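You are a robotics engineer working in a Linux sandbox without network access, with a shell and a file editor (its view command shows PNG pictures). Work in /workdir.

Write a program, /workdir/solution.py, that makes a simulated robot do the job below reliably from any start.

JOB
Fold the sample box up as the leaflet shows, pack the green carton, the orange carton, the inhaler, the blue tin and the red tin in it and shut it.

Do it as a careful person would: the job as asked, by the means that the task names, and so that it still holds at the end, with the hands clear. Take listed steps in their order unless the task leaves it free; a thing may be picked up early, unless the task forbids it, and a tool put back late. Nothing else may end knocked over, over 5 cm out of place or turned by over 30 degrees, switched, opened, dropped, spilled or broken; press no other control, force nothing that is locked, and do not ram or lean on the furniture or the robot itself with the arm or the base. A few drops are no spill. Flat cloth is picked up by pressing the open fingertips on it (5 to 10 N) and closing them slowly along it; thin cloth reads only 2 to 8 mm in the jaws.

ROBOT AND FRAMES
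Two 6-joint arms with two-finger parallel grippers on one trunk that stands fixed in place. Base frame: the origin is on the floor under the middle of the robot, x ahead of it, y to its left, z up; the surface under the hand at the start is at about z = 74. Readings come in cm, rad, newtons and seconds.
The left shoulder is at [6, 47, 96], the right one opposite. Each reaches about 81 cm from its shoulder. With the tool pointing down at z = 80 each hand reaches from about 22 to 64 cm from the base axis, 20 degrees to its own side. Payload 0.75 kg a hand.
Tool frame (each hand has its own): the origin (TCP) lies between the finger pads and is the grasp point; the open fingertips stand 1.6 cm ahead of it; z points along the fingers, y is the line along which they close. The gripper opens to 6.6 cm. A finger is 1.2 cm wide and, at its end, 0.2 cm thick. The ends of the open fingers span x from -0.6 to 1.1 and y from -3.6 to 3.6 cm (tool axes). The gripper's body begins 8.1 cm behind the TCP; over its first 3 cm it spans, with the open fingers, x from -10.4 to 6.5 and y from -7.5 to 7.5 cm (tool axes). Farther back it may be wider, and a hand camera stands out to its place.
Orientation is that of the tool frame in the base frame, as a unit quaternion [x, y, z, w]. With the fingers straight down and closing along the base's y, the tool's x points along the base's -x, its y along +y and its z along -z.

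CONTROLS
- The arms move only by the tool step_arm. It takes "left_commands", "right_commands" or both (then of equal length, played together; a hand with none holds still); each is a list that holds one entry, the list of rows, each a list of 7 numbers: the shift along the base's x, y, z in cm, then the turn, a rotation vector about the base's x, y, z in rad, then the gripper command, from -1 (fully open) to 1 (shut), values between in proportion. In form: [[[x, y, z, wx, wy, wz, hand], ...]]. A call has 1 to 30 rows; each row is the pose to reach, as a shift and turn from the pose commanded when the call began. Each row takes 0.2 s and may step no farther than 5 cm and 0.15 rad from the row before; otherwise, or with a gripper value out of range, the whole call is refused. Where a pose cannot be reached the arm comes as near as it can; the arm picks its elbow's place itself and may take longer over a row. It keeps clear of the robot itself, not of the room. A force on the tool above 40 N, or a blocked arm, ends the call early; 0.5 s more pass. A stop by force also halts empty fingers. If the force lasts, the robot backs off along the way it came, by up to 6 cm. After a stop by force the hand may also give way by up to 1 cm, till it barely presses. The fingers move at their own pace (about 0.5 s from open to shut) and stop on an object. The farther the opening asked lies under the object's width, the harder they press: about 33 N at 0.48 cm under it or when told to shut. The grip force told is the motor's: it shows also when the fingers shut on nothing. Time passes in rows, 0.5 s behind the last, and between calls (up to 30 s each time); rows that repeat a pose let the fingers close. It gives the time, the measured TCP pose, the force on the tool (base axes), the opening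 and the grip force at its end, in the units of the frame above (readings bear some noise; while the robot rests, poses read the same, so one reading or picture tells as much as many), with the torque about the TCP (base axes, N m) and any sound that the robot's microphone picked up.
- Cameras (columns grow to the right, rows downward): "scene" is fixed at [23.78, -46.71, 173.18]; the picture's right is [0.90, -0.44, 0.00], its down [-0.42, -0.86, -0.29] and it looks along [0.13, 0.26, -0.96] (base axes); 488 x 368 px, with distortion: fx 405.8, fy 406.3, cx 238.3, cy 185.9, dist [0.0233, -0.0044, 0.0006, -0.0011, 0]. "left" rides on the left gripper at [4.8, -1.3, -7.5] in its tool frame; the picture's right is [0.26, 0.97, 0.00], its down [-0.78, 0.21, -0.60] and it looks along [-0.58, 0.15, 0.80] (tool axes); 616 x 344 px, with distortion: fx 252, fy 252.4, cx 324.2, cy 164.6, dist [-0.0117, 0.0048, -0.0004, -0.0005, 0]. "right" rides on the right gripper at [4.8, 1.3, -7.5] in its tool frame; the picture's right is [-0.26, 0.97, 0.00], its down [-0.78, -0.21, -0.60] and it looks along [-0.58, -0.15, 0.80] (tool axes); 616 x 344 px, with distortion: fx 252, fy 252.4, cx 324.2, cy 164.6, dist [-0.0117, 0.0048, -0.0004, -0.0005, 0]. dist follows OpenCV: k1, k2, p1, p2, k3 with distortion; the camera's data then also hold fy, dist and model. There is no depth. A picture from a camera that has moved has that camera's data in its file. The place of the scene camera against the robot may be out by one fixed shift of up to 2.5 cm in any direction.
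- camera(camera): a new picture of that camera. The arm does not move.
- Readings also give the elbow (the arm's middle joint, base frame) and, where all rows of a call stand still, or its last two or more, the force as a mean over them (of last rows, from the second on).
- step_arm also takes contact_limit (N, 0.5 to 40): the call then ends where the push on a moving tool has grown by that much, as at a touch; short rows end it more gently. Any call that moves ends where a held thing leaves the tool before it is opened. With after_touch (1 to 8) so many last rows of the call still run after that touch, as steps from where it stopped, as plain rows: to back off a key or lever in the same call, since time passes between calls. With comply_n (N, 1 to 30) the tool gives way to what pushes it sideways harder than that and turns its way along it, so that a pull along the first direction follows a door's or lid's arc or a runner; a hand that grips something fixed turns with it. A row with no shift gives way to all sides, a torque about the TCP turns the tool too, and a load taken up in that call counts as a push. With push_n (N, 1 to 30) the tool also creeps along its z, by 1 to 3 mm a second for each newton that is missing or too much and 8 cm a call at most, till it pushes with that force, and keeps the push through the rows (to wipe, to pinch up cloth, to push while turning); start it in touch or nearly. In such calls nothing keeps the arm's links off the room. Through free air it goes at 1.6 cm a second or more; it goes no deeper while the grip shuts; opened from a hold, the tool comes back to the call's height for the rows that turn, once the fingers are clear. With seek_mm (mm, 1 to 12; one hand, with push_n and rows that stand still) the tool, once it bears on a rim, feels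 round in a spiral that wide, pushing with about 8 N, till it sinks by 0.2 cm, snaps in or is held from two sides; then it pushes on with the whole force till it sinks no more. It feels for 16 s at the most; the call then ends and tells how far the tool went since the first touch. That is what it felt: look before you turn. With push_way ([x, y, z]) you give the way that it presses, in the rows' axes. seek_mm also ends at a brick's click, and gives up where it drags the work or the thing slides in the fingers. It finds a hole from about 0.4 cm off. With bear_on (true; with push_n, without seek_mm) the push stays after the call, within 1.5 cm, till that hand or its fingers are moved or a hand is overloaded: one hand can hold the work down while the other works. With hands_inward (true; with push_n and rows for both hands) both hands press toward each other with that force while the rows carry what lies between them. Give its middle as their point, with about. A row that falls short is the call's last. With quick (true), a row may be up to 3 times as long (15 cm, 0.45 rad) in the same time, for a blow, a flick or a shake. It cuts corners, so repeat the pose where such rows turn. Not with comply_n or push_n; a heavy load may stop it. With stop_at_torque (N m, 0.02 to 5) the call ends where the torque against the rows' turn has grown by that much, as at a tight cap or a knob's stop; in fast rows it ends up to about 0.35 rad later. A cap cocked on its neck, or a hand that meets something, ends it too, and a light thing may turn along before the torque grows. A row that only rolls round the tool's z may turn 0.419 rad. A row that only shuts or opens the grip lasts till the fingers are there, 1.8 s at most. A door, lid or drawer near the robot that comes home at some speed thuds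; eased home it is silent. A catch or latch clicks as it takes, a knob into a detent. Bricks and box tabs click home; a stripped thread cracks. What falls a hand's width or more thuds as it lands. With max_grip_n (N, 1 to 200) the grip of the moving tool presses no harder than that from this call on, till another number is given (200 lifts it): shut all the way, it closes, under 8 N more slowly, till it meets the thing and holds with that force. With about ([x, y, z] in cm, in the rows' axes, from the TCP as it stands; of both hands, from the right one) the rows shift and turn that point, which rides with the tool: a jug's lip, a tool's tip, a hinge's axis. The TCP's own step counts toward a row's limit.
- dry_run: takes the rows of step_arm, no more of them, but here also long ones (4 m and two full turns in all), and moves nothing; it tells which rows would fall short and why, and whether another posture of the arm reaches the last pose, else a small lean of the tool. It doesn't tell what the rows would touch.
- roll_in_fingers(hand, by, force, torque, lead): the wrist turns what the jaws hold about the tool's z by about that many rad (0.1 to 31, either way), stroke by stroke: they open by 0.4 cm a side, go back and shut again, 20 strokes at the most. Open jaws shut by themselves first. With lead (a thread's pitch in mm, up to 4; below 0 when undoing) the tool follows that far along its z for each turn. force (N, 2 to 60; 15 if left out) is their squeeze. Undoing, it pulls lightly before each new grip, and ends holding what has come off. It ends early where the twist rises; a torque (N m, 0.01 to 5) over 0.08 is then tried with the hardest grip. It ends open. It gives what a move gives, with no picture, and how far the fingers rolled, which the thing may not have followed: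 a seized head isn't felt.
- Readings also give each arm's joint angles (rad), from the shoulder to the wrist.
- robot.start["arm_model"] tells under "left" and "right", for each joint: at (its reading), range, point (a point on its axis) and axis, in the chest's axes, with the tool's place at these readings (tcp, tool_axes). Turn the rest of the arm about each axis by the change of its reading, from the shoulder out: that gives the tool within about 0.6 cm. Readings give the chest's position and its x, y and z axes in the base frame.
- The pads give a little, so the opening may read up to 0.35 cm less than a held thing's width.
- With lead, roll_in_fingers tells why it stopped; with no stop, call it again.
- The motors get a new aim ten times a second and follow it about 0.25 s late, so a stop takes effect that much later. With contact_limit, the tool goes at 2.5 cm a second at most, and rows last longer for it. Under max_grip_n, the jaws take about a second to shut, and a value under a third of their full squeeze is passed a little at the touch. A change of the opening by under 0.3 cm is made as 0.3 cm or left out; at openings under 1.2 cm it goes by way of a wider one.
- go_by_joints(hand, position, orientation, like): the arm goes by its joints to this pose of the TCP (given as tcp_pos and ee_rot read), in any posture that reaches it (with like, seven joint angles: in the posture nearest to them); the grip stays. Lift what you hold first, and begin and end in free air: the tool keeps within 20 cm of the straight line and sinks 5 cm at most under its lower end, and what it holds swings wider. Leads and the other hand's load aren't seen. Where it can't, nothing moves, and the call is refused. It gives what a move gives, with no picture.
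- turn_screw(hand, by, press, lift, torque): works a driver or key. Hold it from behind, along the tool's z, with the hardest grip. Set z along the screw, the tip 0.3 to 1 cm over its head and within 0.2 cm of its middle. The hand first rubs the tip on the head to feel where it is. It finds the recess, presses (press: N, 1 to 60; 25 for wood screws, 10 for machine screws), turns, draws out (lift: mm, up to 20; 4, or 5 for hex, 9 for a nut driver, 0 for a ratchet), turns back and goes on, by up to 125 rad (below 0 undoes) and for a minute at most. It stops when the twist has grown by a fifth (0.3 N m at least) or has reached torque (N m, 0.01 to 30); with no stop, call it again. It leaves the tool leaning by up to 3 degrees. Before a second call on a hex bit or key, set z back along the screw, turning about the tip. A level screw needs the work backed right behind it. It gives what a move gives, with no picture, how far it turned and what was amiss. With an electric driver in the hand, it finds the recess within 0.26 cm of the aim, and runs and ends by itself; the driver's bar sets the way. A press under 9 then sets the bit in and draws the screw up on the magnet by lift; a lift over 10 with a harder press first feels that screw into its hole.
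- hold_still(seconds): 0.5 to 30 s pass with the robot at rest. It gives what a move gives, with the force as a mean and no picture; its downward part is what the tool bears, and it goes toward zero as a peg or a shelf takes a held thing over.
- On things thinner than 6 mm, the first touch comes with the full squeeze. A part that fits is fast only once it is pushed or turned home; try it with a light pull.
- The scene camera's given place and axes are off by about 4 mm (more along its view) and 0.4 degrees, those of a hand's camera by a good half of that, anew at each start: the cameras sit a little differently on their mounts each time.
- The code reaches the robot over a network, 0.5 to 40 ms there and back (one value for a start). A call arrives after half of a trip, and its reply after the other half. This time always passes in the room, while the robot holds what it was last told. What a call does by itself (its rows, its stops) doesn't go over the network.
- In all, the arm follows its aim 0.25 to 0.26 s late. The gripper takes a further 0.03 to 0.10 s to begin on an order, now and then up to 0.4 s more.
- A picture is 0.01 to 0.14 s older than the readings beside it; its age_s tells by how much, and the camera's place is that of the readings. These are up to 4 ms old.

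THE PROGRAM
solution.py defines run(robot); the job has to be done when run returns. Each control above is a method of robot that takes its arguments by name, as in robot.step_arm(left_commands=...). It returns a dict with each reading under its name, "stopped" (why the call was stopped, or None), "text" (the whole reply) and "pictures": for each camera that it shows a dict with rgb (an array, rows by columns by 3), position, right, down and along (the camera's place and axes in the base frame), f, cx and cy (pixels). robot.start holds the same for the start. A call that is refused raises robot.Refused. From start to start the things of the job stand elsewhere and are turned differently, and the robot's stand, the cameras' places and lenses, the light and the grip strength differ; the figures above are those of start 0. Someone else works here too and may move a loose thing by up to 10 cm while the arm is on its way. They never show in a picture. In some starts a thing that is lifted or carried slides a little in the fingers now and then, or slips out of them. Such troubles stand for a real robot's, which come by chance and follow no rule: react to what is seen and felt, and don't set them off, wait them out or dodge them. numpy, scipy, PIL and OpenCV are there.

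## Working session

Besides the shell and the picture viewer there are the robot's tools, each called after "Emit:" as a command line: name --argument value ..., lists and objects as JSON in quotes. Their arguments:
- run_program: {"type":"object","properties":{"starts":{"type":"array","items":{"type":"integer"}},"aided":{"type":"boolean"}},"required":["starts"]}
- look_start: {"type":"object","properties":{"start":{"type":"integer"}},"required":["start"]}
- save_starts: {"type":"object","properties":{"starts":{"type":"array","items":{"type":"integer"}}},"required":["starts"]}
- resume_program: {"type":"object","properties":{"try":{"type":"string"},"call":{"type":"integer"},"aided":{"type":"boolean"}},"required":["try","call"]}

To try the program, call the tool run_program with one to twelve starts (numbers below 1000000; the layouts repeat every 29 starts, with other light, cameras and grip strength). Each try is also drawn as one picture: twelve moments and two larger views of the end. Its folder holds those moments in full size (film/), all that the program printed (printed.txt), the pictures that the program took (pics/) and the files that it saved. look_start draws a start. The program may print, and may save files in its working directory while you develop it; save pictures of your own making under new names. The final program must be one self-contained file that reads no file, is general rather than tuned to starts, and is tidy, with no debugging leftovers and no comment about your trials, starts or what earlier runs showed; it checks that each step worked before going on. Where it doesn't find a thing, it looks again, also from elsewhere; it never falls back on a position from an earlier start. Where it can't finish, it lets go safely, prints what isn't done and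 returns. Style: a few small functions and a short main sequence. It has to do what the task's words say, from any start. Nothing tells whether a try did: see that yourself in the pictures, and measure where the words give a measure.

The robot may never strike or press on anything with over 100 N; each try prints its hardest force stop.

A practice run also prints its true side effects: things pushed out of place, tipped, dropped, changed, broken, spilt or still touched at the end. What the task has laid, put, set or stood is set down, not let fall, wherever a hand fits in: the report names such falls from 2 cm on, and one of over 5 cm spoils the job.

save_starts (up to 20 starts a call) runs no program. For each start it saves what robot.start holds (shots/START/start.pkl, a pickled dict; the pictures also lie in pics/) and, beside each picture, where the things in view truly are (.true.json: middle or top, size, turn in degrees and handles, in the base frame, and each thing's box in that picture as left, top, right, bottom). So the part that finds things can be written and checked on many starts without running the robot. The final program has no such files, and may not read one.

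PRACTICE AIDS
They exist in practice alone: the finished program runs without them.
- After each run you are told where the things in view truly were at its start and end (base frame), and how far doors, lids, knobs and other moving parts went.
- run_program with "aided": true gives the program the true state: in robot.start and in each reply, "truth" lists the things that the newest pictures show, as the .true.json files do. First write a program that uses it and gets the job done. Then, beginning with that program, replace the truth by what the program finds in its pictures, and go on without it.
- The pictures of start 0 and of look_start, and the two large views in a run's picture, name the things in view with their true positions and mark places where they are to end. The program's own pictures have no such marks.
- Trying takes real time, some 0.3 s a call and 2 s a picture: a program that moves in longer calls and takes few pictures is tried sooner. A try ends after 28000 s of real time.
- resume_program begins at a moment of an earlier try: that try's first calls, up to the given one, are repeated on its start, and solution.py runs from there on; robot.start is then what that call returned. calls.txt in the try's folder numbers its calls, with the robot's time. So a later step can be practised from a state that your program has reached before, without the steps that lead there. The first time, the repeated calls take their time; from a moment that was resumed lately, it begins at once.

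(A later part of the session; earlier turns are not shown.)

View /workdir/runs/091_start86/film.png

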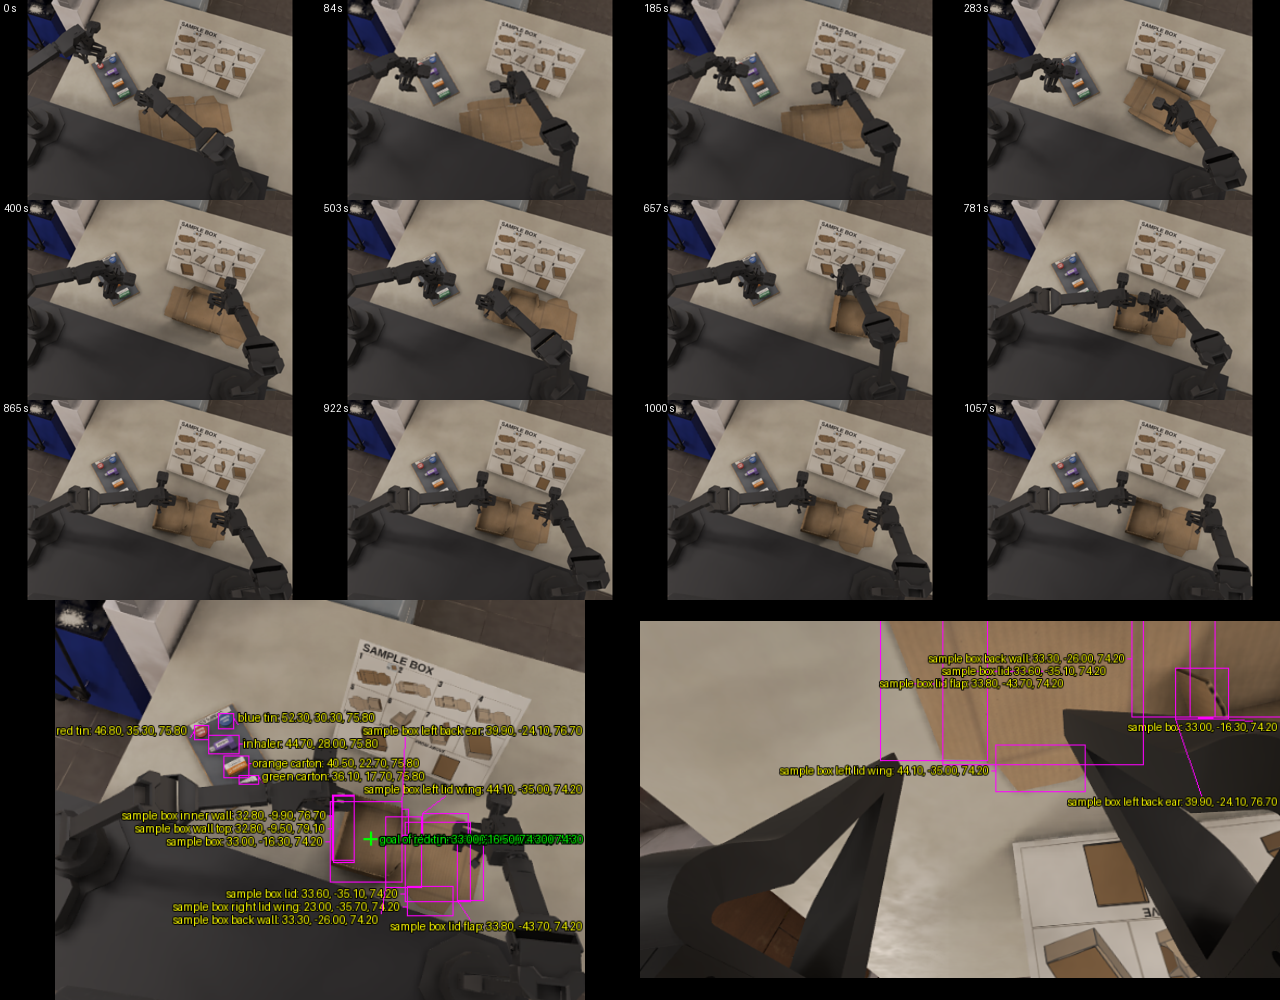

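```bash
cd /workdir; cat src/p3.py | head -230; cat dev/v1.py
```

```text
# ---------------------------------------------------------------- pictures

CELL = 0.25     # of the maps that pictures are laid out on


def pixels(pic, q):
    depth = np.maximum(q[..., 2], 1e-3)
    x, y = q[..., 0] / depth, q[..., 1] / depth
    k1, k2, p1, p2 = pic.get('dist', np.zeros(4))[:4]
    r = np.minimum(x * x + y * y, 4)
    d = 1 + k1 * r + k2 * r * r
    return np.stack([pic['f'] * (x * d + 2 * p1 * x * y + p2 * (r + 2 * x * x)) + pic['cx'],
                     pic.get('fy', pic['f']) * (y * d + p1 * (r + 2 * y * y) + 2 * p2 * x * y) + pic['cy']], -1)


def inside(pic, px, margin):
    return ((px > margin) & (px < np.array(pic['rgb'].shape[1::-1]) - 1 - margin)).all(-1)


def grown(mask, size):
    return cv2.dilate(mask.astype(np.uint8), np.ones((size, size))) > 0


class View:
    """A picture, balanced so that the table is grey, and where it shows card (1), table (-1) or neither."""

    def __init__(self, name, pic, belief):
        self.name, self.pic, self.belief = name, pic, belief
        u, _, v = np.linalg.svd(np.array([pic['right'], pic['down'], pic['along']]).T)
        self.given = pose(u @ v, pic['position'])
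        rgb = cv2.GaussianBlur(pic['rgb'].astype(np.float32), (0, 0), 0.8) + 6
        if name not in belief.tint:
            belief.tint[name] = self.table_colour(rgb)
        rgb /= belief.tint[name]
        rgb /= np.percentile(rgb.max(2), 85)
        brown, light = np.log(rgb[..., 0] / rgb[..., 2]), rgb.max(2)
        dark = ((light < 0.5) & (brown < 0.15) | (light < 0.2)).astype(np.uint8)
        self.dark = grown(cv2.morphologyEx(dark, cv2.MORPH_OPEN, np.ones((5, 5))), 7)
        self.card = np.clip(brown / 0.08 - 1.9, np.clip(4 - light / 0.15, -1, 0), 1) * ~grown(dark, 3)
        self.layers = np.dstack([brown, np.log(rgb.mean(2)), self.dark])
        self.brown, self.light, self.green = self.layers[..., 0], light, np.log(rgb[..., 1] / rgb[..., 2]) - brown / 2

    def table_colour(self, rgb):
        """The scene camera sees the table itself; for a hand's camera the colour is told from the blank's."""
        middle, half = ((32, -15, TABLE), 15) if self.name == 'scene' else (self.belief.box()[:3, 3], 8)
        patch = np.vstack([self.map(rgb, middle + Y * y, half) for y in ((-30, 0, 30) if self.name == 'scene' else [0])]).reshape(-1, 3)
        patch = patch[patch.mean(1) > 0.6 * np.percentile(rgb.mean(2), 90)]
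        need(len(patch), 'the table is not to be seen')
        if self.name != 'scene':
            return np.median(patch, 0) / (1.15, 1, 0.835)
        brown = np.log(patch[:, 0] / patch[:, 2])
        return np.median(patch[brown < np.percentile(brown, 15) + 0.12], 0)

    def camera(self, x=None):
        """Where the camera truly was."""
        x, C = self.belief.x if x is None else x, self.given
        if self.name in SIGN:
            sign = SIGN[self.name]
            q = ik(sign, C @ inv(MOUNT[self.name]))
            C = fk(sign, q + x[Belief.JOINTS[self.name]]) @ inv(fk(sign, q)) @ C
        return C @ twist(x[Belief.CAMERA[self.name]])

    def sample(self, layer, points):
        px = np.clip(pixels(self.pic, at(inv(self.camera()), points)), -9, 999).astype(np.float32)
        return cv2.remap(layer.astype(np.float32), px, None, cv2.INTER_LINEAR)

    def map(self, layer, middle, half):
        """A layer of the picture, laid out on the level square about a point."""
        s = np.arange(-half, half + 0.01, CELL)
        return self.sample(layer, np.stack(np.meshgrid(s, s, 0), -1)[:, :, 0] + middle)


def silhouette(bodies, eye, middle, half):
    """What convex bodies cover of such a map, seen from the eye."""
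    mask = np.zeros([int(2 * half / CELL) + 1] * 2, np.uint8)
    for P in bodies:
        P = eye + (P - eye) * (eye[2] - middle[2]) / np.maximum(eye[2] - P[:, 2:], 2)
        cv2.fillConvexPoly(mask, cv2.convexHull((((P - middle)[:, :2] + half) / CELL * 8).astype(np.int32)), 1, shift=3)
    return mask.astype(np.float32)


def seek(views, layers, paint, T, half, span, turns):
    """Slide and turn a template from T till it covers the most evidence. Gives the pose and that area."""
    middle, best = T[:3, 3], (T, -np.inf)
    maps = [(view.map(layer, middle, half + span), view.camera()[:3, 3]) for view, layer in zip(views, layers)]
    for yaw in turns:
        turned, score = T @ lying(0, 0, yaw, 0), 0
        for evidence, eye in maps:
            template = paint(lambda *bodies: silhouette([at(turned, P) for P in bodies], eye, middle, half))
            score = score + cv2.matchTemplate(evidence, template, cv2.TM_CCORR)
        _, top, _, cell = cv2.minMaxLoc(score * CELL ** 2)
        if top > best[1]:
            best = shift(*np.array(cell) * CELL - span, 0) @ turned, top
    return best


def match(layers, px, n, kind, width, reach):
    """Search along each normal. Gives the offset, whether an edge was found, and whether the place is in view."""
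    s = np.arange(-reach - 4, reach + 4.01, 0.5)
    profile = 0
    for o in (-1.5, 0, 1.5):
        m = (px[:, None] + (n[:, None] * s[:, None] + n[:, None, ::-1] * (-o, o)) * width[:, None, None]).astype(np.float32)
        profile = profile + cv2.remap(layers, m, None, cv2.INTER_LINEAR, borderValue=(0, 0, 9)) / 3

    def tap(channel, *offsets):
        return np.array([profile[:, 8 + k:len(s) - 8 + k, channel] for k in offsets])
    flanks = tap(1, -7, 7)
    e = np.choose(kind[:, None], [(tap(0, -3, -2) - tap(0, 2, 3)).mean(0) / 0.1, np.abs(tap(1, -2) - tap(1, 2))[0] / 0.06,
                                  ((flanks.min(0) + flanks.mean(0)) / 2 - tap(1, 0)[0]) / 0.035])
    hidden, s = tap(2, -3, 0, 3).sum(0) > 0.01, s[8:-8]
    peak = (e >= np.roll(e, 1, 1)) & (e > np.roll(e, -1, 1)) & (e > 1) & ~hidden
    score = peak * np.minimum(e, 3) * np.exp(-0.85 * (s / reach) ** 2)
    j, r = score[:, 1:-1].argmax(1) + 1, np.arange(len(px))
    a, b, c = e[r, j - 1], e[r, j], e[r, j + 1]
    seen = ~hidden[:, len(s) // 2]
    return (s[j] + 0.25 * np.clip((a - c) / np.minimum(a - 2 * b + c, -1e-6), -1, 1)) * width, (score[r, j] > 0) & seen, seen


# ---------------------------------------------------------------- what is known: calibration, box pose, crease angles

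class Belief:
    """A Kalman filter over joint offsets, camera mounts, the box's pose and its crease angles."""
    JOINTS = {'right': slice(0, 6), 'left': slice(12, 18)}
    CAMERA = {'right': slice(6, 12), 'left': slice(18, 24), 'scene': slice(24, 30)}
    BOX, ANGLES = slice(30, 33), slice(33, 33 + len(NAMES))

    def __init__(self):
        self.forget()

    def forget(self):
        arm = np.r_[np.array([1, 0.6, 0.6, 2, 1.5, 2.5]) * DEG, [0.3 * DEG] * 3, [0.3] * 3]
        sd = np.r_[arm, arm, [0.5 * DEG] * 3, [1.5] * 3, np.full(3 + len(NAMES), 1e-4)]
        self.x, self.P, self.tint = np.zeros(len(sd)), np.diag(sd ** 2), {}

    def reset(self, index, value, sd):
        self.P[index, :] = self.P[:, index] = 0
        self.x[index], self.P[index, index] = value, sd ** 2

    def place(self, B, sd):
        for k, (value, s) in enumerate(((B[0, 3], sd), (B[1, 3], sd), (heading(B) * DEG, sd / 20))):
            self.reset(self.BOX.start + k, value, s)

    def expect(self, name, degrees, sd):
        self.reset(self.ANGLES.start + NAMES.index(name), degrees * DEG, sd * DEG)

    def angle(self, name):
        return self.x[self.ANGLES][NAMES.index(name)] / DEG

    def box(self, x=None):
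        b = (self.x if x is None else x)[self.BOX]
        return lying(b[0], b[1], b[2] / DEG)

    def frames(self, angles={}):
        return panel_frames([angles.get(name, self.angle(name)) * DEG for name in NAMES])

    def bodies(self, angles={}):
        return [at(T, slab) for T, slab in zip(self.frames(angles), EDGES.slabs)]

    def fit(self, views, reaches, start=None):
        """Fit the card's edges to pictures. Gives, for each edge point in view, its panel and whether it was met."""
        size = len(self.x)
        play = np.concatenate([np.repeat([0.08 * DEG, 0.04] if v.name in SIGN else [0.01 * DEG, 0.01], 3) for v in views])
        W = np.diag(np.r_[np.zeros(size), play ** -2.])
        W[:size, :size] = inv(self.P)
        x0 = np.r_[self.x, 0 * play]
        x, A = x0.copy(), np.zeros((len(views), 6, len(x0)))
        if start is not None:
            x[self.BOX] = *start[:2, 3], heading(start) * DEG

        def eye(i, x):
            return inv(self.box(x)) @ views[i].camera(x) @ twist(x[size + 6 * i:][:6])
        for i, view in enumerate(views):
            back = inv(eye(i, x))
            for k in np.r_[self.JOINTS.get(view.name, []), self.CAMERA[view.name], self.BOX, size + 6 * i + np.arange(6)]:
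                D = back @ eye(i, x + 1e-5 * (np.arange(len(x)) == k))
                A[i, :, int(k)] = np.array([D[2, 1], D[0, 2], D[1, 0], *D[:3, 3]]) / 1e-5
        for reach in reaches:
            rows = []
            for i, view in enumerate(views):
                px, n, kind, width, by_camera, by_angle, panel = EDGES.visible(view.pic, eye(i, x), x[self.ANGLES])
                J = by_camera @ A[i]
                J[:, self.ANGLES] = by_angle
                if len(px):
                    rows.append((J, kind, width, panel, *match(view.layers, px, n, kind, width, reach)))
            need(rows, 'the box is out of sight')
            J, kind, width, panel, offset, found, seen = map(np.concatenate, zip(*rows))
            dx = np.zeros(len(x))
            for k in range(5):
                sd = max(0.7, reach / (2 + k)) * np.sqrt(width)
                w = (found & ((kind == OUTLINE) | (reach <= 10))) / (1 + ((offset - J @ dx) / sd) ** 2) ** 2 / (4 * sd ** 2)
                H = J.T @ (J * w[:, None]) + W
                dx = np.linalg.solve(H, J.T @ (w * offset) - W @ (x - x0))
            x += dx
        P = inv(H)[:size, :size]
        self.x, self.P = x[:size], (P + P.T) / 2
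        return panel[seen], (found & (np.abs(offset - J @ dx) < 1.5 * np.sqrt(width)))[seen]

    def refit(self, views, guesses, fixed, turns):
        """Search for the box and for the guessed angles, then fit. Gives the share of the edges met and the panels missed."""
        for name in NAMES[1:]:
            if name in guesses or abs(self.angle(name)) > 1:
                self.expect(name, guesses.get(name, self.angle(name)), 0.5 if name in fixed else 3)
        for span, turns in ((12, turns), (1, range(-2, 3))):
            self.place(find_blank(views, self, self.box(), span, turns)[0], 0.4)
            for name, guess in guesses.items():
                self.expect(name, find_angle(views, self, name, guess), 6)
        panel, met = self.fit(views, (7, 5, 4, 3, 3))
        seen, hit = (np.bincount(panel, w, len(NAMES)) for w in (None, met))
        return met.mean(), [name for name, n, k in zip(NAMES, seen, hit) if k < 0.35 * n - 2 and name not in ('base', *fixed)]

    def update(self, views, guesses, fixed, least):
        """Fit new pictures, searching anew for what is missed. Nothing is kept unless the `least` share of the edges is met."""
        results, turns = [(least, self.x, self.P)], range(-24, 25, 4)
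        for _ in range(3):
            self.x, self.P = results[0][1].copy(), results[0][2].copy()
            share, missed = self.refit(views, guesses, fixed, turns)
            results.append((share - 0.01 * len(results), self.x, self.P))
            if share < 0.5 and len(turns) < 20:
                turns = range(-90, 91, 4)
            elif set(missed) <= set(guesses):
                break
            guesses = {**{name: self.angle(name) for name in missed}, **guesses}
        self.share, self.x, self.P = max(results, key=lambda result: result[0])
        return self.share > least


# ---------------------------------------------------------------- finding things

DRAWINGS = np.array([(22.2, -15, 2, 4.5), (22.2, -5, 1.7, 4.5), (22.2, 5.2, 1.8, 4.4), (21.4, 15.3, 2.1, 4.6),
                     (13.6, -15.1, 3.6, 3.8), (13.1, -5.4, 3.4, 2.6), (13.3, 4.9, 2.7, 2.6), (13.8, 15.1, 2.3, 4.5),
"""v1.py RUN t [t..] : the pictures of the records nearest to these times"""
from lib import *
recs=records(sys.argv[1]); ims=[]; cams=[a for a in sys.argv[2:] if a in('left','right','scene')] or ['left','scene']
for t in [float(a) for a in sys.argv[2:] if a not in('left','right','scene')]:
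    r=min([r for r in recs if r['pics']],key=lambda r:abs(r['after']['t']-t)); b=belief_of(r['after'])
    for v in views_of(r,b):
        if v.name in cams: ims.append(bgr(v,'%s %.0f'%(v.name,r['after']['t'])))
cv2.imwrite('/tmp/v.png',grid(ims[:12],2 if len(ims)<5 else 3))
```

View /workdir/runs/091_start85/film.png

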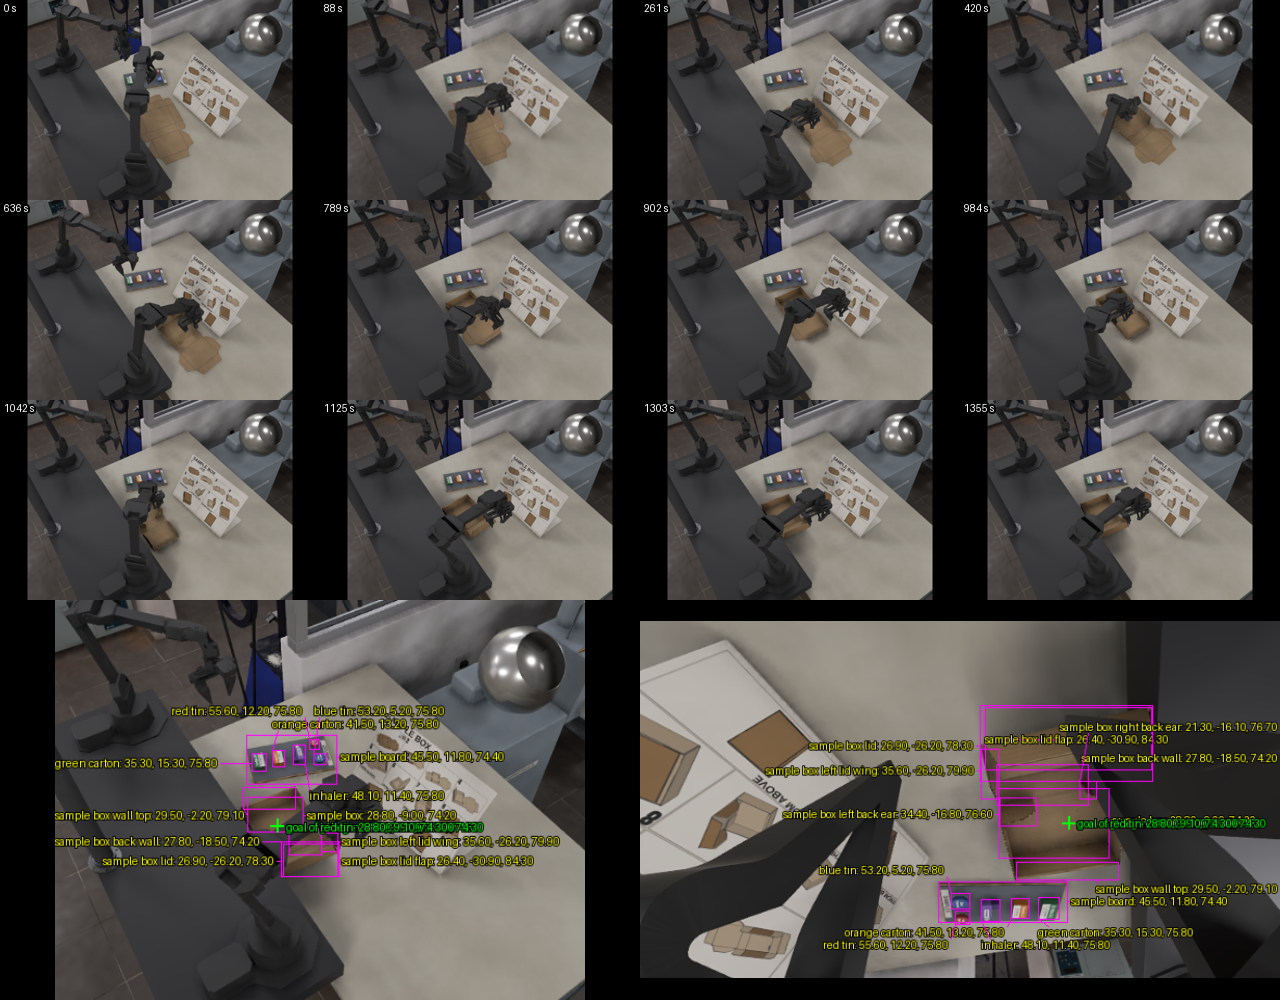

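```bash
cd /workdir; cat src/p4.py; sed -n 60,137p src/p1.py; grep -n -A12 "spread_ear -1" runs/091_start85/log.txt | cut -c1-420 | head -30
```

```text
# ---------------------------------------------------------------- moving

OPEN, TIP = 6.6, np.array([0.2, 0, 1.6])
DOWN = np.diag([-1., 1, -1])
HULL = np.array([*product([0.2], (-3.5, 3.5), [1.6]), *product((-2.5, 2.5), (-7.5, 7.5), (-8.1, -10.5)),
                 *product([6.5], (-2, 2), (-6.5, -12)), *product([-10.4], (-2.5, 2.5), (-8.1, -12)), *product((-4.5, 4.5), (-4.5, 4.5), [-22])])
SAG = np.array([0.145, 0.145, 0.145, 0.6, 0.45, 0.6]) * DEG     # a joint's give, for each N m of the arm's weight
SOFT = np.array([0.19, 0.19, 0.19, 0.6, 0.5, 0.6]) * DEG        # and for each N m of a push
STICK = np.array([0.13, 0.22, 0.25, 0.2, 0.24, 0.19]) * DEG     # what friction holds back without load
RUB = np.array([0.05, 0.09, 0.055, 0.1, 0.1, 0.1]) * DEG        # and for each N m


def loads(sign, q, push, finger):
    """The joints' torques from the arm's weight, and from a push of the fingertip that lies `finger` along y."""
    F = [shift(6, -47 * sign, 96)] + chain(sign, q)
    p = np.array([T[:3, 3] for T in F])
    axes = np.array([T[:3, :3] @ axis for T, axis in zip(F, (Z * sign, Y, Y, Z * sign, Y, Z * sign))])

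    def torques(last, point, force):
        return (axes * np.cross(point - p[:6], force)).sum(1) * (np.arange(6) <= last) / 100
    weight = torques(1, p[1:3].mean(0), -7.8 * Z) + torques(2, p[2:4].mean(0), -7.8 * Z)
    return weight + torques(5, at(F[6], -11 * Z), -8.3 * Z), torques(5, at(F[6], TIP + finger * Y), -push)


def bridged(last, rows):
    """The rows, with more put in wherever a step would be too long for the robot."""
    for aim, *more in rows:
        far = max(norm(aim[:3, 3] - last[:3, 3]) / 4.8, norm(rotvec(aim[:3, :3] @ last[:3, :3].T)) / 0.14)
        yield from [(between(last, aim, f), *more) for f in fractions(far)]
        last = aim


class Arm:
    """Moves the true tool along poses, leading each joint by what its give and its friction hold back."""

    def __init__(self, robot, belief, side):
        self.robot, self.belief, self.side, self.sign = robot, belief, side, SIGN[side]
        self.reading, self.width = robot.start, robot.start[side + '_gripper_width']
        self.drag, self.crept, self.clicks, self.other = np.zeros(6), False, 0, None
        self.restart()

    def restart(self):
        """Take it that the arm is meant to be where it is."""
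        self.wanted, self.push, self.leaning = self.joints(), np.zeros(3), np.zeros(3)
        self.aim = fk(self.sign, self.wanted - SAG * loads(self.sign, self.wanted, self.push, 0)[0])

    def joints(self):
        return np.delete(self.reading[self.side + '_joint angles'], 2)

    def offsets(self):
        return self.belief.x[Belief.JOINTS[self.side]]

    def pose(self):
        return fk(self.sign, self.joints() + self.offsets())

    @property
    def goal(self):
        return fk(self.sign, self.wanted + self.offsets())

    def opening(self):
        return self.reading[self.side + '_gripper_width']

    def rows(self, stops, speed, push, finger, free):
        """For each row: the pose to command, the opening, the joint angles meant, and the state of their friction."""
        rows, A, w0, drag, pushed = [], self.goal, self.width, self.drag, self.push
        q0 = self.joints() if free else self.wanted
        for stop in stops:
            B, w1 = stop if isinstance(stop, tuple) else (A, stop) if np.isscalar(stop) else (stop, w0)
            d, r = B[:3, 3] - A[:3, 3], rotvec(B[:3, :3] @ A[:3, :3].T)
            for f in fractions(max(norm(d) / (0.2 * speed), norm(r) / min(0.13, 0.02 * speed), norm(push - pushed) / 10,
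                                   abs(w1 - w0) / (0.2 * speed))):
                q = ik(self.sign, between(A, B, f)) - self.offsets()
                weight, load = loads(self.sign, q, pushed + (push - pushed) * f, finger)
                lead = -SOFT * load if push.any() else q - q0
                drag, q0 = np.clip(drag + lead / (0.1 * DEG), -1, 1), q
                aim = fk(self.sign, q - SAG * weight - SOFT * load + drag * (STICK + RUB * np.abs(weight)))
                rows.append((aim, w0 + (w1 - w0) * f, q, drag))
            A, w0, pushed = B, w1, push
        return rows

    def move(self, *stops, speed=12, push=(0, 0, 0), finger=0, free=False, rest=0, holding=False, **options):
        """Go through the stops: poses, openings, or (pose, opening). Fails if the robot stops short."""
        push = np.array(push, float)
        if free:
            self.aim, self.leaning = shift(*-self.leaning) @ self.aim, np.zeros(3)
        rows = self.rows(stops, speed, push, finger, free)
        rows += rows[-1:] * max(rest, int(rows[-1][1] != (rows[-2][1] if rows[1:] else self.width)))
        rows = [(T, w, q, drag) for (T, _, q, drag), w in zip(rows, [self.width] + [row[1] for row in rows])]
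        while rows:
            rows = list(bridged(self.aim, rows))
            part, rows = rows[:30], rows[30:]
            commands = [[*(T[:3, 3] - self.aim[:3, 3]), *rotvec(T[:3, :3] @ self.aim[:3, :3].T),
                         float(np.clip(1 - 2 * w / OPEN, -1, 1))] for T, w, _, _ in part]
            self.reading = self.robot.step_arm(**{self.side + '_commands': [commands]}, **options)
            (self.aim, self.width, self.wanted, self.drag), self.push = part[-1], push
            self.clicks += self.reading.get('heard', '').count('click')
            stopped = self.reading['stopped']
            if stopped or 'out of reach' in self.reading['text']:
                self.restart()
                if f'({self.other.side} hand)' in (stopped or ''):
                    self.other.reading = self.reading
                    self.other.restart()
                slipped = re.search(r'row (\d+).*left the tool', stopped or '')
                need(slipped and not holding)
                rows = part[max(0, min(int(slipped[1]), len(part)) - 2):] + rows
        self.crept |= 'push_n' in options
        if free:
            read, meant = fk(self.sign, self.joints()), fk(self.sign, self.wanted)
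            miss = np.clip(read[:3, 3] - meant[:3, 3], -1.5, 1.5) * (0.35, 0.35, 0.9 if self.crept else 0.35)
            self.aim = pose(self.aim[:3, :3] @ rot(0.35 * rotvec(meant[:3, :3].T @ read[:3, :3])), self.aim[:3, 3] + miss)
            self.crept = False

    def press(self, *stops, force=13, rub=0, **options):
        """Move while bearing down on the table; rub is the push that it takes to slide."""
        push = rub - (force + 2) * Z
        if abs(push[2] - self.push[2]) > 7:
            self.move(self.goal, push=push, finger=options.get('finger', 0))
        self.move(*stops, push=push, push_n=force, push_way=[0, 0, -1], **options)

    def land(self, T, finger=0, force=4):
        """Let the fingertips sink gently onto what lies under them at T."""
        self.move(shift(0, 0, 0.7) @ T, free=True)
        self.press(self.goal, force=force, finger=finger, rest=4)
        self.sunk(0.7)

    def sunk(self, depth):
        """Take note that pressing has led the tool so much deeper."""
        self.aim, self.wanted = shift(0, 0, -depth) @ self.aim, ik(self.sign, shift(0, 0, -depth) @ self.goal) - self.offsets()

    def follow(self, *stops, tries=2, speed=6, **options):
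        """Move against a load, leaning into it by as much as the tool trails."""
        for _ in range(tries):
            self.move(*stops, speed=speed, **options)
            miss, stops = fk(self.sign, self.joints())[:3, 3] - fk(self.sign, self.wanted)[:3, 3], (self.goal,)
            if norm(miss) < 0.15:
                break
            miss *= min(0.7, 0.4 / norm(miss))
            self.aim, self.leaning = shift(*miss) @ self.aim, self.leaning + miss

    def insist(self, *stops, **options):
        """Follow, and take it up again where a stop cuts it short."""
        for _ in range(3):
            with suppress(Failed):
                return self.follow(*stops, **options)

    def settle(self, tolerance=0.2):
        """In free air: correct till the tool is where it is meant to be."""
        for _ in range(4):
            if norm(self.pose()[:3, 3] - self.goal[:3, 3]) < tolerance:
                break
            self.move(self.goal, free=True)

    def route(self, T, over, start=None):
        """Up till the hand is `over` the table, across while rolling the way the wrist can, and down to T."""
        def raised(P):
            P = shift(0, 0, max(0, TABLE + over - at(P, HULL)[:, 2].min())) @ P
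            return shift(*wrist(self.sign, P) * min(0, 58.8 / norm(wrist(self.sign, P)) - 1)) @ P
        A, B = raised(self.goal if start is None else start), raised(T)
        qa, qb = ik(self.sign, A), ik(self.sign, B)
        return [raised(pose(fk(self.sign, qa + (qb - qa) * f)[:3, :3], between(A, B, f)[:3, 3])) for f in np.linspace(0, 1, 5)] + [T]

    def travel(self, T, width=OPEN, over=9.5, **options):
        way = self.route(T, over)
        self.move(way[0], *[(P, width) for P in way[1:]], free=True, speed=20, **options)

    def let_go(self, away=0):
        """Open a little and lift the hand from wherever it has got to, going `away` from the robot's body."""
        self.width = self.opening()
        self.move((shift(away, 0, 0) @ self.pose(), min(OPEN, self.width + 1.5)), free=True, max_grip_n=200)
        self.move(shift(0, 0, 1.5) @ self.pose())
        self.move(shift(0, 0, 8) @ self.goal, free=True)


class Room:
    """What stands about: the robot's platform, the table's near edge, the leaflet and the board with the samples on it."""

    def __init__(self):
        self.edge, self.leaflet, self.board, self.load = 0, lying(46, -22, 0), lying(99, 99, 0), 1.9

    def before_leaflet(self, P):
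        x, y, z = np.moveaxis(at(inv(self.leaflet), P), -1, 0)
        return np.max([np.maximum(z - 0.8, 0) * 0.5 - x * 0.866, np.abs(y) - 23, z - 28], 0)

    def gap(self, P):
        """About how far points are from the leaflet and the board."""
        x, y, z = np.moveaxis(at(inv(self.board), P), -1, 0)
        off = np.maximum(np.abs(x) - 8.3, np.abs(y) - 14.3)
        return np.min([self.before_leaflet(P), np.maximum(off, z), np.maximum(off + 1.6, z - self.load)], 0)

    def floor(self, p):
        return TABLE + (0.9 if (np.abs(at(inv(self.board), p))[:2] < (8, 14)).all() else 0.15)

    def for_hand(self, sign, T):
        """The room, in cm, that an arm has to spare along a run of tool poses (the last axis of the batch)."""
        P, q, tip = at(T, HULL), ik(sign, T), T[..., :3, 3]
        jump = np.abs(np.diff(q, axis=-2, prepend=q[..., :1, :])).max(-1)
        platform = np.maximum(P[..., 0] - np.where(HULL[:, 2] > 0, 20.3, 19), np.minimum(P[..., 2] - 85, 4 * (P[..., 2] - 85)))
        return np.min([self.gap(P).min(-1), platform.min(-1),
                       np.maximum(P[..., 0] - self.edge - 1, 9 * (P[..., 2] - TABLE - 0.6)).min(-1),
                       59.1 - norm(wrist(sign, T), axis=-1), np.hypot(tip[..., 0] - 6, tip[..., 1] + 47 * sign) - 27,
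                       15 * (np.minimum(q - LIMITS[0], LIMITS[1] - q)[..., [0, 1, 3, 4, 5]].min(-1) - 0.06),
                       15 * (q[..., 4] - 0.12), 15 * (np.pi - jump)], 0).min(-1)

    def for_box(self, B, points):
        """The room that the box has to spare at B."""
        P = at(B, points)
        platform = P[..., 0] - np.where(P[..., 2] > TABLE + 2, 17, 11)
        return np.minimum(np.minimum(self.gap(P), platform).min(-1), B[..., 0, 3] - self.edge - 3)


    x, y, yaw = np.broadcast_arrays(x, y, yaw * DEG)
    c, s, o = np.cos(yaw), np.sin(yaw), np.zeros(x.shape)
    return np.stack([c, -s, o, x, s, c, o, y, o, o, o + 1, o + z, o, o, o, o + 1], -1).reshape(*x.shape, 4, 4)


def heading(T):
    return np.arctan2(T[..., 1, 0], T[..., 0, 0]) / DEG


def at(T, p):
    return np.asarray(p, float) @ np.swapaxes(T[..., :3, :3], -1, -2) + (T[..., None, :3, 3] if T.ndim > 2 else T[:3, 3])


def unit(v):
    return np.asarray(v, float) / norm(v)


def polar(degrees, r=1):
    return r * np.array([np.cos(degrees * DEG), np.sin(degrees * DEG)])


def between(A, B, f):
    return pose(rot(rotvec(B[:3, :3] @ A[:3, :3].T) * f) @ A[:3, :3], A[:3, 3] + (B[:3, 3] - A[:3, 3]) * f)


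def fractions(count):
    count = max(1, int(np.ceil(count)))
    return np.arange(1, count + 1) / count


def lattice(*axes):
    return [a.ravel() for a in np.meshgrid(*axes, indexing='ij')]


def batched(function, items):
    return np.concatenate([function(items[k:k + 300]) for k in range(0, len(items), 300)])


# ---------------------------------------------------------------- arm kinematics (sign: right 1, left -1)

SIGN = {'right': 1, 'left': -1}
LIMITS = np.array([[-3.05, -1.81, 0.035, -3.05, -1.83, -3.05], [3.05, 1.22, 3.1, 3.05, 2.19, 3.05]])
LINKS = ((0, 0, 0), (6, 0, 30), (0, 0, 30), (0, 0, 0), (0, 0, 0), (0, 0, 19.97))
MOUNT = {'right': twist([-0.448, -0.582, 1.759, 4.8, 1.3, -7.5]), 'left': twist([-0.544, -0.418, 1.264, 4.8, -1.3, -7.5])}


def chain(sign, q):
    """The frames behind each joint; the last is the tool's."""
    T, frames = shift(6, -47 * sign, 96), []
    for axis, angle, link in zip((Z * sign, Y, Y, Z * sign, Y, Z * sign), q, LINKS):
        R = rot(axis * angle)
        T = T @ pose(R, R @ link)
        frames.append(T)
    return frames


def fk(sign, q):
    return chain(sign, q)[-1]


def wrist(sign, T):
    """The wrist's place, from the shoulder."""
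    return T[..., :3, 3] - LINKS[5][2] * T[..., :3, 2] - (6, -47 * sign, 96)


def ik(sign, T):
    """Joint angles for one pose or many, elbow up. Beyond its reach the arm is taken as stretched."""
    x, y, z = np.moveaxis(wrist(sign, T), -1, 0)
    upper, bend = np.hypot(6, 30), np.arctan2(6, 30)
    elbow = np.arccos(np.clip((x * x + y * y + z * z - upper ** 2 - 900) / (60 * upper), -1, 1))
    lift = np.arctan2(np.hypot(x, y), z) - np.arctan2(30 * np.sin(elbow), upper + 30 * np.cos(elbow))
    waist = np.arctan2(y, x)
    c, s, C, S = np.cos(waist), np.sin(waist), np.cos(lift + elbow), np.sin(lift + elbow)
    M = np.stack([c * C, s * C, -S, -s, c, 0 * c, c * S, s * S, C], -1).reshape(*c.shape, 3, 3) @ T[..., :3, :3]
    roll, spin = np.arctan2(M[..., 1, 2], M[..., 0, 2]), np.arctan2(M[..., 2, 1], -M[..., 2, 0])
    return np.stack([waist * sign, lift - bend, elbow + bend, roll * sign, np.arccos(np.clip(M[..., 2, 2], -1, 1)), spin * sign], -1)


109:> spread_ear -1
110-   ! 1006.7  right reach: row 25 (row 25: joint 6 at its end (1 is at the shoulder); short by 0.2 cm and 0.122 rad) < move travel act
111-look 1006.7 (39.6 -9.4 3.1) off (0.2 0.0 0.2) front=89 top=83 inner=96 flap=69 FS=89 FFE=90 FBE=83 FW=98 NS=89 NFE=90 NBE=62 NW=91(+20)* | 0.77
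112-   ! 1008.5  right reach: row 3 (row 3: joint 6 at its end (1 is at the shoulder); short by 0.5 cm and 0.035 rad) < move travel act
113-look 1008.5 (39.6 -9.4 3.0) off (0.2 0.0 0.2) front=89 top=83 inner=96 flap=69 FS=89 FFE=90 FBE=83 FW=98 NS=89 NFE=90 NBE=62 NW=91(+20)* | 0.75
114-   ! 1010.4  right reach: row 4 (row 4: joint 6 at its end (1 is at the shoulder); short by 0.4 cm and 0.035 rad) < move travel act
115-look 1010.4 (39.6 -9.5 3.0) off (0.2 0.0 0.2) front=89 top=83 inner=96 flap=69 FS=89 FFE=90 FBE=83 FW=98 NS=89 NFE=90 NBE=62 NW=91(+21)* | 0.77
116-> carry (31.0 -12.0 0.0)
117-look 1024.7 (30.7 -12.0 -0.1) off (0.1 0.0 -0.1) front=89 top=83 inner=96 flap=69 FS=89 FFE=90 FBE=83 FW=98 NS=89 NFE=90 NBE=62 NW=91 | 0.74
118-> carry (31.0 -12.0 0.0)
119-look 1041.7 (30.6 -12.0 0.1) off (0.2 0.0 0.1) front=89 top=83 inner=96 flap=69 FS=89 FFE=90 FBE=83 FW=98 NS=89 NFE=90 NBE=62 NW=91 | 0.77
120-> carry (31.0 -12.0 0.0)
121-look 1052.7 (30.8 -12.0 0.1) off (0.2 0.1 0.1) front=90 top=83 inner=96 flap=69 FS=89 FFE=90 FBE=83 FW=98 NS=89 NFE=90 NBE=62 NW=91 | 0.77
```

```bash
cd /workdir/dev; python v1.py 091_start86 781 808 827 left right scene; sed -n 255,300p ../src/p3.py
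```

```text
    maps = [(view.map(view.card, middle, 36), view.camera()[:3, 3]) for view in views]
    score = -0.002 * (angles - guess) ** 2
    for k, angle in enumerate(angles):
        bodies = [at(B, P) for P in belief.bodies({name: angle})]
        score[k] += sum(np.vdot(card, silhouette(bodies, eye, middle, 36)) for card, eye in maps) * CELL ** 2
        score[k] -= 20 * sum(max(0, TABLE - 0.3 - P[:, 2].min()) for P in bodies)
    return angles[score.argmax()]


def find_leaflet(views):
    """The frame on the table under the middle of the leaflet's lower edge, x toward its back; None if unseen."""
    layers = [np.where(view.dark, 0, 1 + np.clip(view.brown, -0.1, 0.2)) for view in views]

    def rate(frames, flat):
        points, score = at(frames, np.c_[flat[:, 0] * 0.5, flat[:, 1], 0.8 + flat[:, 0] * 0.866]), 0
        for view, layer in zip(views, layers):
            value = view.sample(layer, points).reshape(len(frames), len(DRAWINGS), 2, -1)
            contrast = (value[:, :, 0] - value[:, :, 1]).mean(2) - value.std(3).mean(2)
            score = score + (np.maximum(contrast, 0) * (value.min((2, 3)) > 0.8)).sum(1)
        return score

    def best(frames, directions):
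        ring = np.array([polar(a, r) for r in (0.6, 1.35) for a in directions])
        flat = (DRAWINGS[:, None, :2] + DRAWINGS[:, None, 2:] * ring).reshape(-1, 2)
        score = batched(lambda some: rate(some, flat), frames)
        return frames[score.argmax()], score.max()
    T, _ = best(lying(*lattice(np.arange(41, 72, 1.2), np.arange(-50, 5, 1.6), np.arange(-33, 34, 3))), (45, 135, 225, 315))
    for step in (0.4, 0.15):
        s = np.arange(-4, 5) * step
        T, score = best(T @ lying(*lattice(s, s, 2.5 * s), 0), range(0, 360, 30))
    return T, score


def find_board(views, T, span, turns):
    """The pose, near T, of the top of the blue-grey board that the samples lie on, and the area of it that is seen."""
    def paint(draw):
        return 2 * draw(BOARD) - grown(draw(BOARD), 13)
    layers = [np.clip(-v.brown / 0.05 - 2.4, -0.1, 1) * np.clip(v.light / 0.1 - 3, 0, 1) * (v.brown < 0.45) * (v.green > -0.08)
              * ((v.light < 0.8) | (v.brown > -0.06)) for v in views]
    return seek(views, layers, paint, seek(views, layers, paint, T, 19, span, turns)[0], 19, 2, range(-5, 6))


def find_edge(views):
    """How far ahead the table begins."""
    light = np.max([view.map(view.light, (30, -15, TABLE), 20) for view in views if view.name == 'scene'], 0)
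    return 10 + CELL * np.argmax(np.percentile(light, 60, axis=0) > 0.6)
```

View /tmp/v.png

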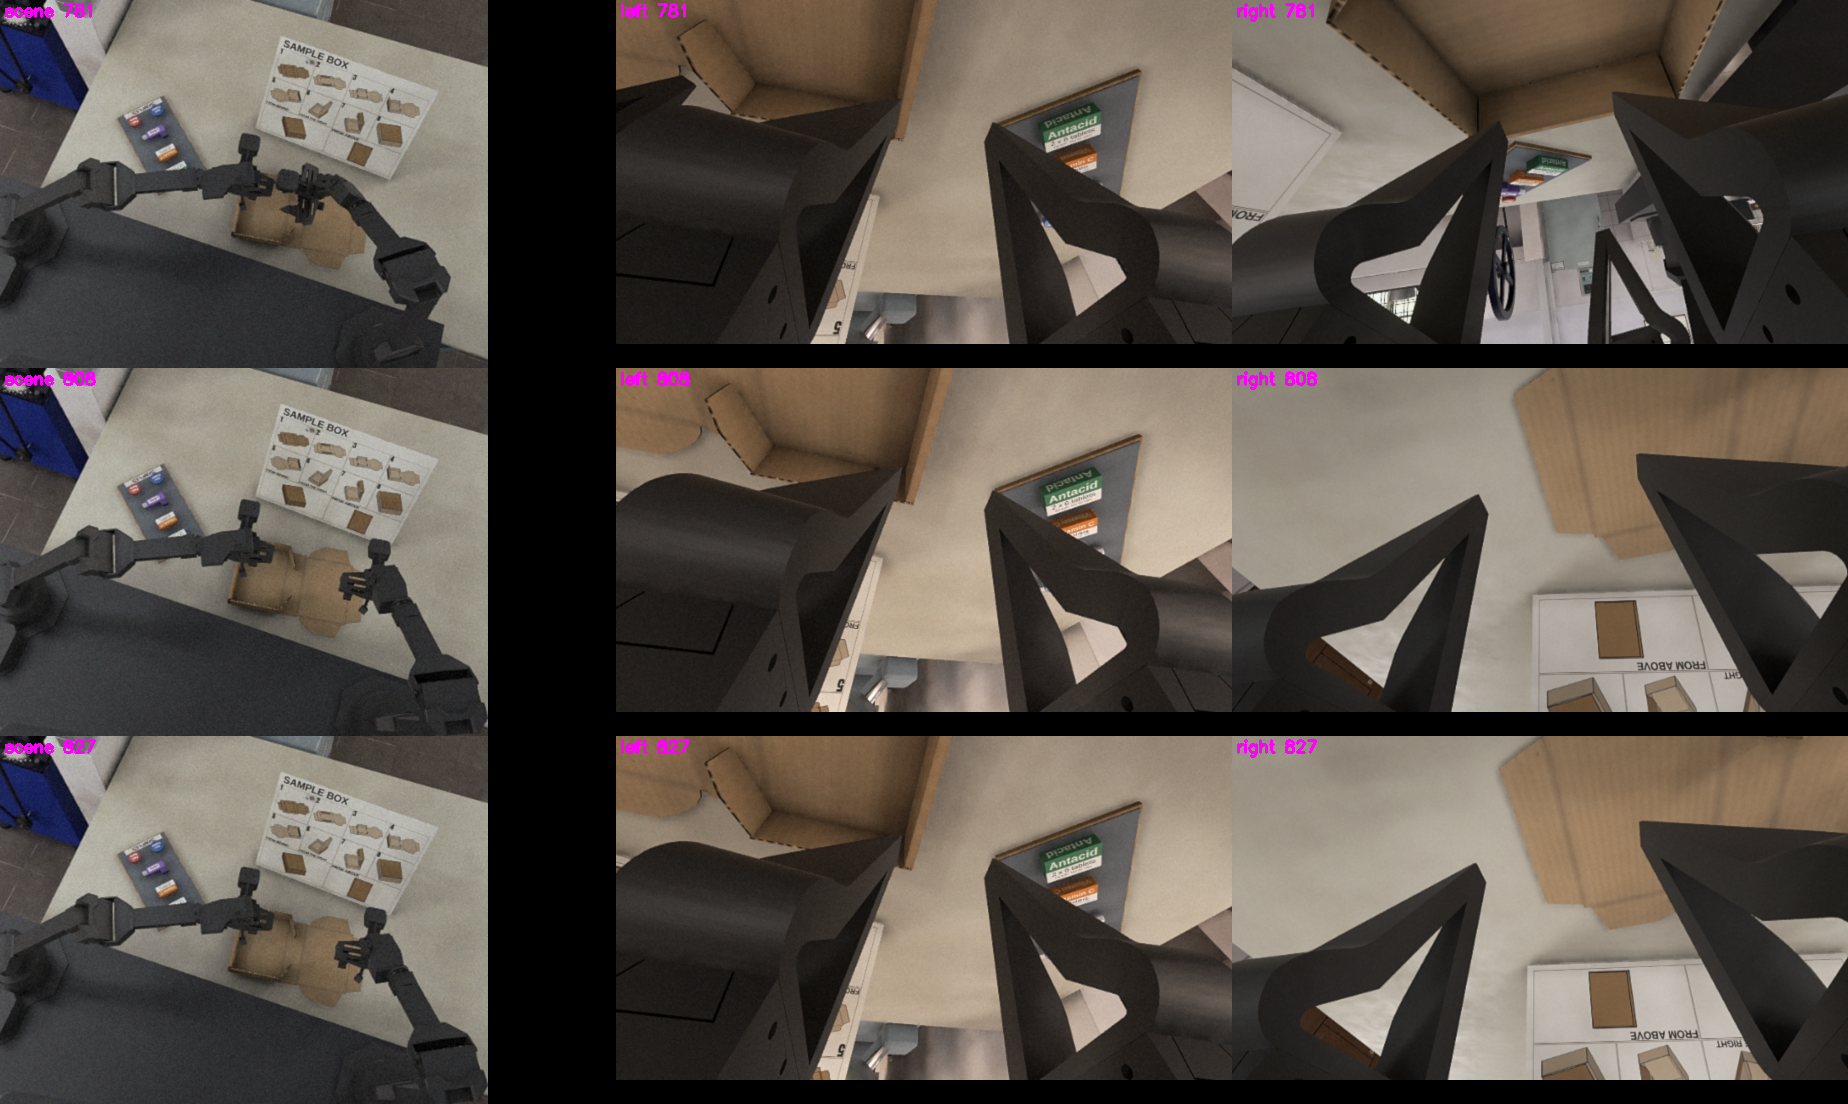

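```bash
cd /workdir/dev; cat cl.py | head -30; python cl.py 091_start86 768 806 | cut -c1-230; sed -n '/== lock/,/== crease/p' ../runs/091_start86/log.txt | cut -c1-260 | tail -12
```

```text
"""cl.py RUN t0 t1 [crease] : calls with the fingertips in the (true box) crease frame"""
from lib import *
run,t0,t1=sys.argv[1],float(sys.argv[2]),float(sys.argv[3])
C=crease(sys.argv[4]) if len(sys.argv)>4 else np.eye(4)
recs=records(run); st=min(recs,key=lambda r:abs(r['after']['t']-t0))['after']; b=belief_of(st)
tb=st['truth']['sample box']; old={}
for t,name,kw,r,br,who in calls(run):
    if not t0<=t<=t1: continue
    side='left' if 'left_commands' in kw else 'right'
    m=re.match(r'\((\S+) (\S+) (\S+)\) tilt (\S+) (.*)',br)
    if m:
        B=lying(*map(float,m.groups()[:3])); new=dict(x.split('=') for x in m[5].split())
        if 'off' not in old: old['off']=inv(B)@b.box()
        ch=' '.join('%s=%s'%kv for kv in new.items() if old.get(kv[0])!=kv[1]); old.update(new); B=B@old['off']
    else: B,ch=b.box(),''
    T=inv(B@C)@fk(SIGN[side],np.delete(r[side+'_joint angles'],2)+b.x[Belief.JOINTS[side]]); w=r[side+'_gripper_width']
    f=lambda p:'(%.1f %.1f %.1f)'%tuple(p)
    o={k:v for k,v in kw.items() if 'commands' not in k and k!='push_way'}
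    print('%.1f'%t,side[0],who[:8],'n%d'%len(kw[side+'_commands'][0]),' '.join('%s=%s'%(k[:4],v) for k,v in o.items()),f(at(T,TIP-Y*w/2)),f(at(T,TIP+Y*w/2)),'w%.2f g%.0f'%(w,r[side+'_grip_force']),'F(%.0f %.0f %.0f)'%tuple((B@C)[:3,:3].T@r[side+'_wrist_force']),m and '[%s %s %s t%s]'%m.groups()[:4],ch,'STOP' if r['stopped'] else '')
768.9 l follow n5  (-0.5 5.2 0.7) (-0.5 6.4 0.5) w1.20 g23 F(5 -16 -4) [33.6 -9.8 9.2 t0] front=90 top=71 inner=107 FS=79 FFE=90 FBE=68 FW=1 NS=88 NFE=90 NBE=66 NW=1 
770.4 l follow n5  (-0.3 5.5 0.5) (-0.3 6.4 0.6) w0.84 g23 F(-5 21 1) [33.6 -9.8 9.2 t0] top=82 inner=99 NS=89 
771.3 l let_go n2 max_=200 (-0.3 4.7 0.5) (-0.4 7.1 0.6) w2.31 g0 F(-3 10 4) [33.6 -9.8 9.2 t0] inner=97 
772.1 l let_go n1  (-0.2 4.5 2.2) (-0.2 6.8 2.3) w2.31 g0 F(4 -17 -5) [33.6 -9.8 9.2 t0]  
773.4 l let_go n4  (-0.5 5.3 5.8) (-0.6 7.6 6.1) w2.31 g0 F(8 -27 -17) [33.3 -9.0 8.6 t0]  
774.5 r let_go n3 max_=200 (2.1 -5.1 1.6) (-2.5 -5.2 1.6) w4.56 g0 F(5 3 -6) [33.7 -8.9 8.6 t0] FS=89 FBE=66 NBE=62 
775.3 r let_go n1  (2.0 -5.1 3.2) (-2.5 -5.3 3.2) w4.56 g0 F(6 3 -6) [33.7 -8.9 8.6 t0]  
776.6 r let_go n4  (2.1 -5.2 11.2) (-2.5 -5.3 11.2) w4.56 g0 F(-0 1 -6) [33.7 -8.9 8.6 t0]  
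777.4 l travel n18  (-0.8 4.7 6.7) (-0.9 7.0 7.0) w2.31 g0 F(1 -5 2) [33.7 -8.9 8.6 t0]  STOP
778.5 l let_go n2 max_=200 (-0.9 4.4 6.2) (-1.0 8.2 6.6) w3.80 g0 F(5 -18 -2) [33.7 -8.9 8.6 t0]  
779.2 l let_go n1  (-1.0 5.0 6.7) (-1.1 8.8 7.2) w3.80 g0 F(0 -3 -5) [33.7 -8.9 8.6 t0]  
780.6 l let_go n4  (-0.9 4.7 14.9) (-1.0 8.4 15.4) w3.80 g0 F(0 -4 -5) [33.7 -8.9 8.6 t0]  
785.9 r travel n19  (-2.7 -32.2 3.6) (-2.6 -25.6 4.2) w6.59 g0 F(2 -0 3) [33.7 -8.9 8.6 t0]  
786.8 r stroke n2  (-2.8 -30.9 0.6) (-2.8 -24.3 1.2) w6.59 g0 F(-6 -2 3) [33.7 -8.9 8.6 t0]  
787.6 r land n1  (-2.3 -30.8 0.6) (-2.4 -24.2 1.1) w6.59 g0 F(-4 -1 4) [33.7 -8.9 8.6 t0]  
789.1 r press n5 push=4 (-2.7 -30.9 0.1) (-2.7 -24.3 0.6) w6.57 g0 F(1 0 6) [33.7 -8.9 8.6 t0]  
790.4 r press n4 push=4 (-2.7 -30.9 0.1) (-2.6 -24.3 0.6) w6.59 g1 F(2 -8 7) [33.7 -8.9 8.6 t0]  
791.6 r press n3 push=4 (-2.6 -30.7 0.1) (-2.5 -24.2 0.7) w6.59 g0 F(-2 -9 9) [33.7 -8.9 8.6 t0]  
792.5 r press n2 push=4 (-2.7 -30.5 0.1) (-2.5 -24.0 0.7) w6.59 g0 F(-1 -11 8) [33.7 -8.9 8.6 t0]  
793.4 r press n2 push=4 (-2.6 -30.3 0.2) (-2.6 -23.8 0.7) w6.59 g0 F(-4 -5 5) [33.7 -7.9 7.5 t0]  
794.4 r press n2  (-2.6 -30.3 0.1) (-2.7 -23.8 0.6) w6.59 g0 F(-3 -4 16) [33.7 -7.9 7.5 t0]  
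797.0 r press n8 push=15 max_=11 (-2.6 -30.3 0.3) (-2.7 -24.2 0.4) w6.11 g7 F(-3 -4 18) [33.7 -7.9 7.5 t0] flap=2 
802.0 r press n22 push=15 max_=11 (-2.6 -27.5 4.0) (-2.8 -24.2 0.5) w4.85 g0 F(-4 -1 19) [33.7 -7.9 7.5 t0]  
802.9 r press n2  (-2.5 -27.6 4.1) (-2.7 -24.1 0.5) w5.00 g0 F(-2 1 9) [33.7 -7.9 7.5 t0]  
805.0 r press n8 push=3 max_=200 (-2.6 -30.6 0.8) (-2.8 -24.3 0.4) w6.36 g0 F(7 1 -1) [33.6 -8.0 7.5 t0]  
805.8 r stroke n1  (-2.2 -30.7 3.2) (-2.4 -24.4 3.2) w6.38 g0 F(6 2 -5) [33.6 -8.0 7.5 t0]  
look 684.9 (34.3 -9.8 10.2) off (0.5 0.2 0.5) front=49 top=66 FS=79 FFE=78(-13)* FBE=68 NS=77 NFE=79(-6) NBE=66 NW=1 | 0.88
> bear_on 
> roll_over 
   ! 725.7 row 3 (left hand): the held thing left the tool < move follow insist
> squeeze_home 
   ! 730.9 row 1 (left hand): the held thing left the tool < move follow insist
   ! 733.5 row 2 (left hand): the held thing left the tool < move follow insist
   ! 736.8 row 2 (left hand): the held thing left the tool < move follow insist
   ! 770.4  heard: click, click < move follow insist
   ! 777.4 row 2 (left hand): the force at 40 N  < move travel park
look 780.6 (34.2 -8.7 8.8) off (0.5 0.1 0.2) front=90 top=82 inner=97(-13)* FS=89 FFE=90 FBE=66 NS=89 NFE=90 NBE=62 NW=1 | 0.80
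== crease the lid 781
```

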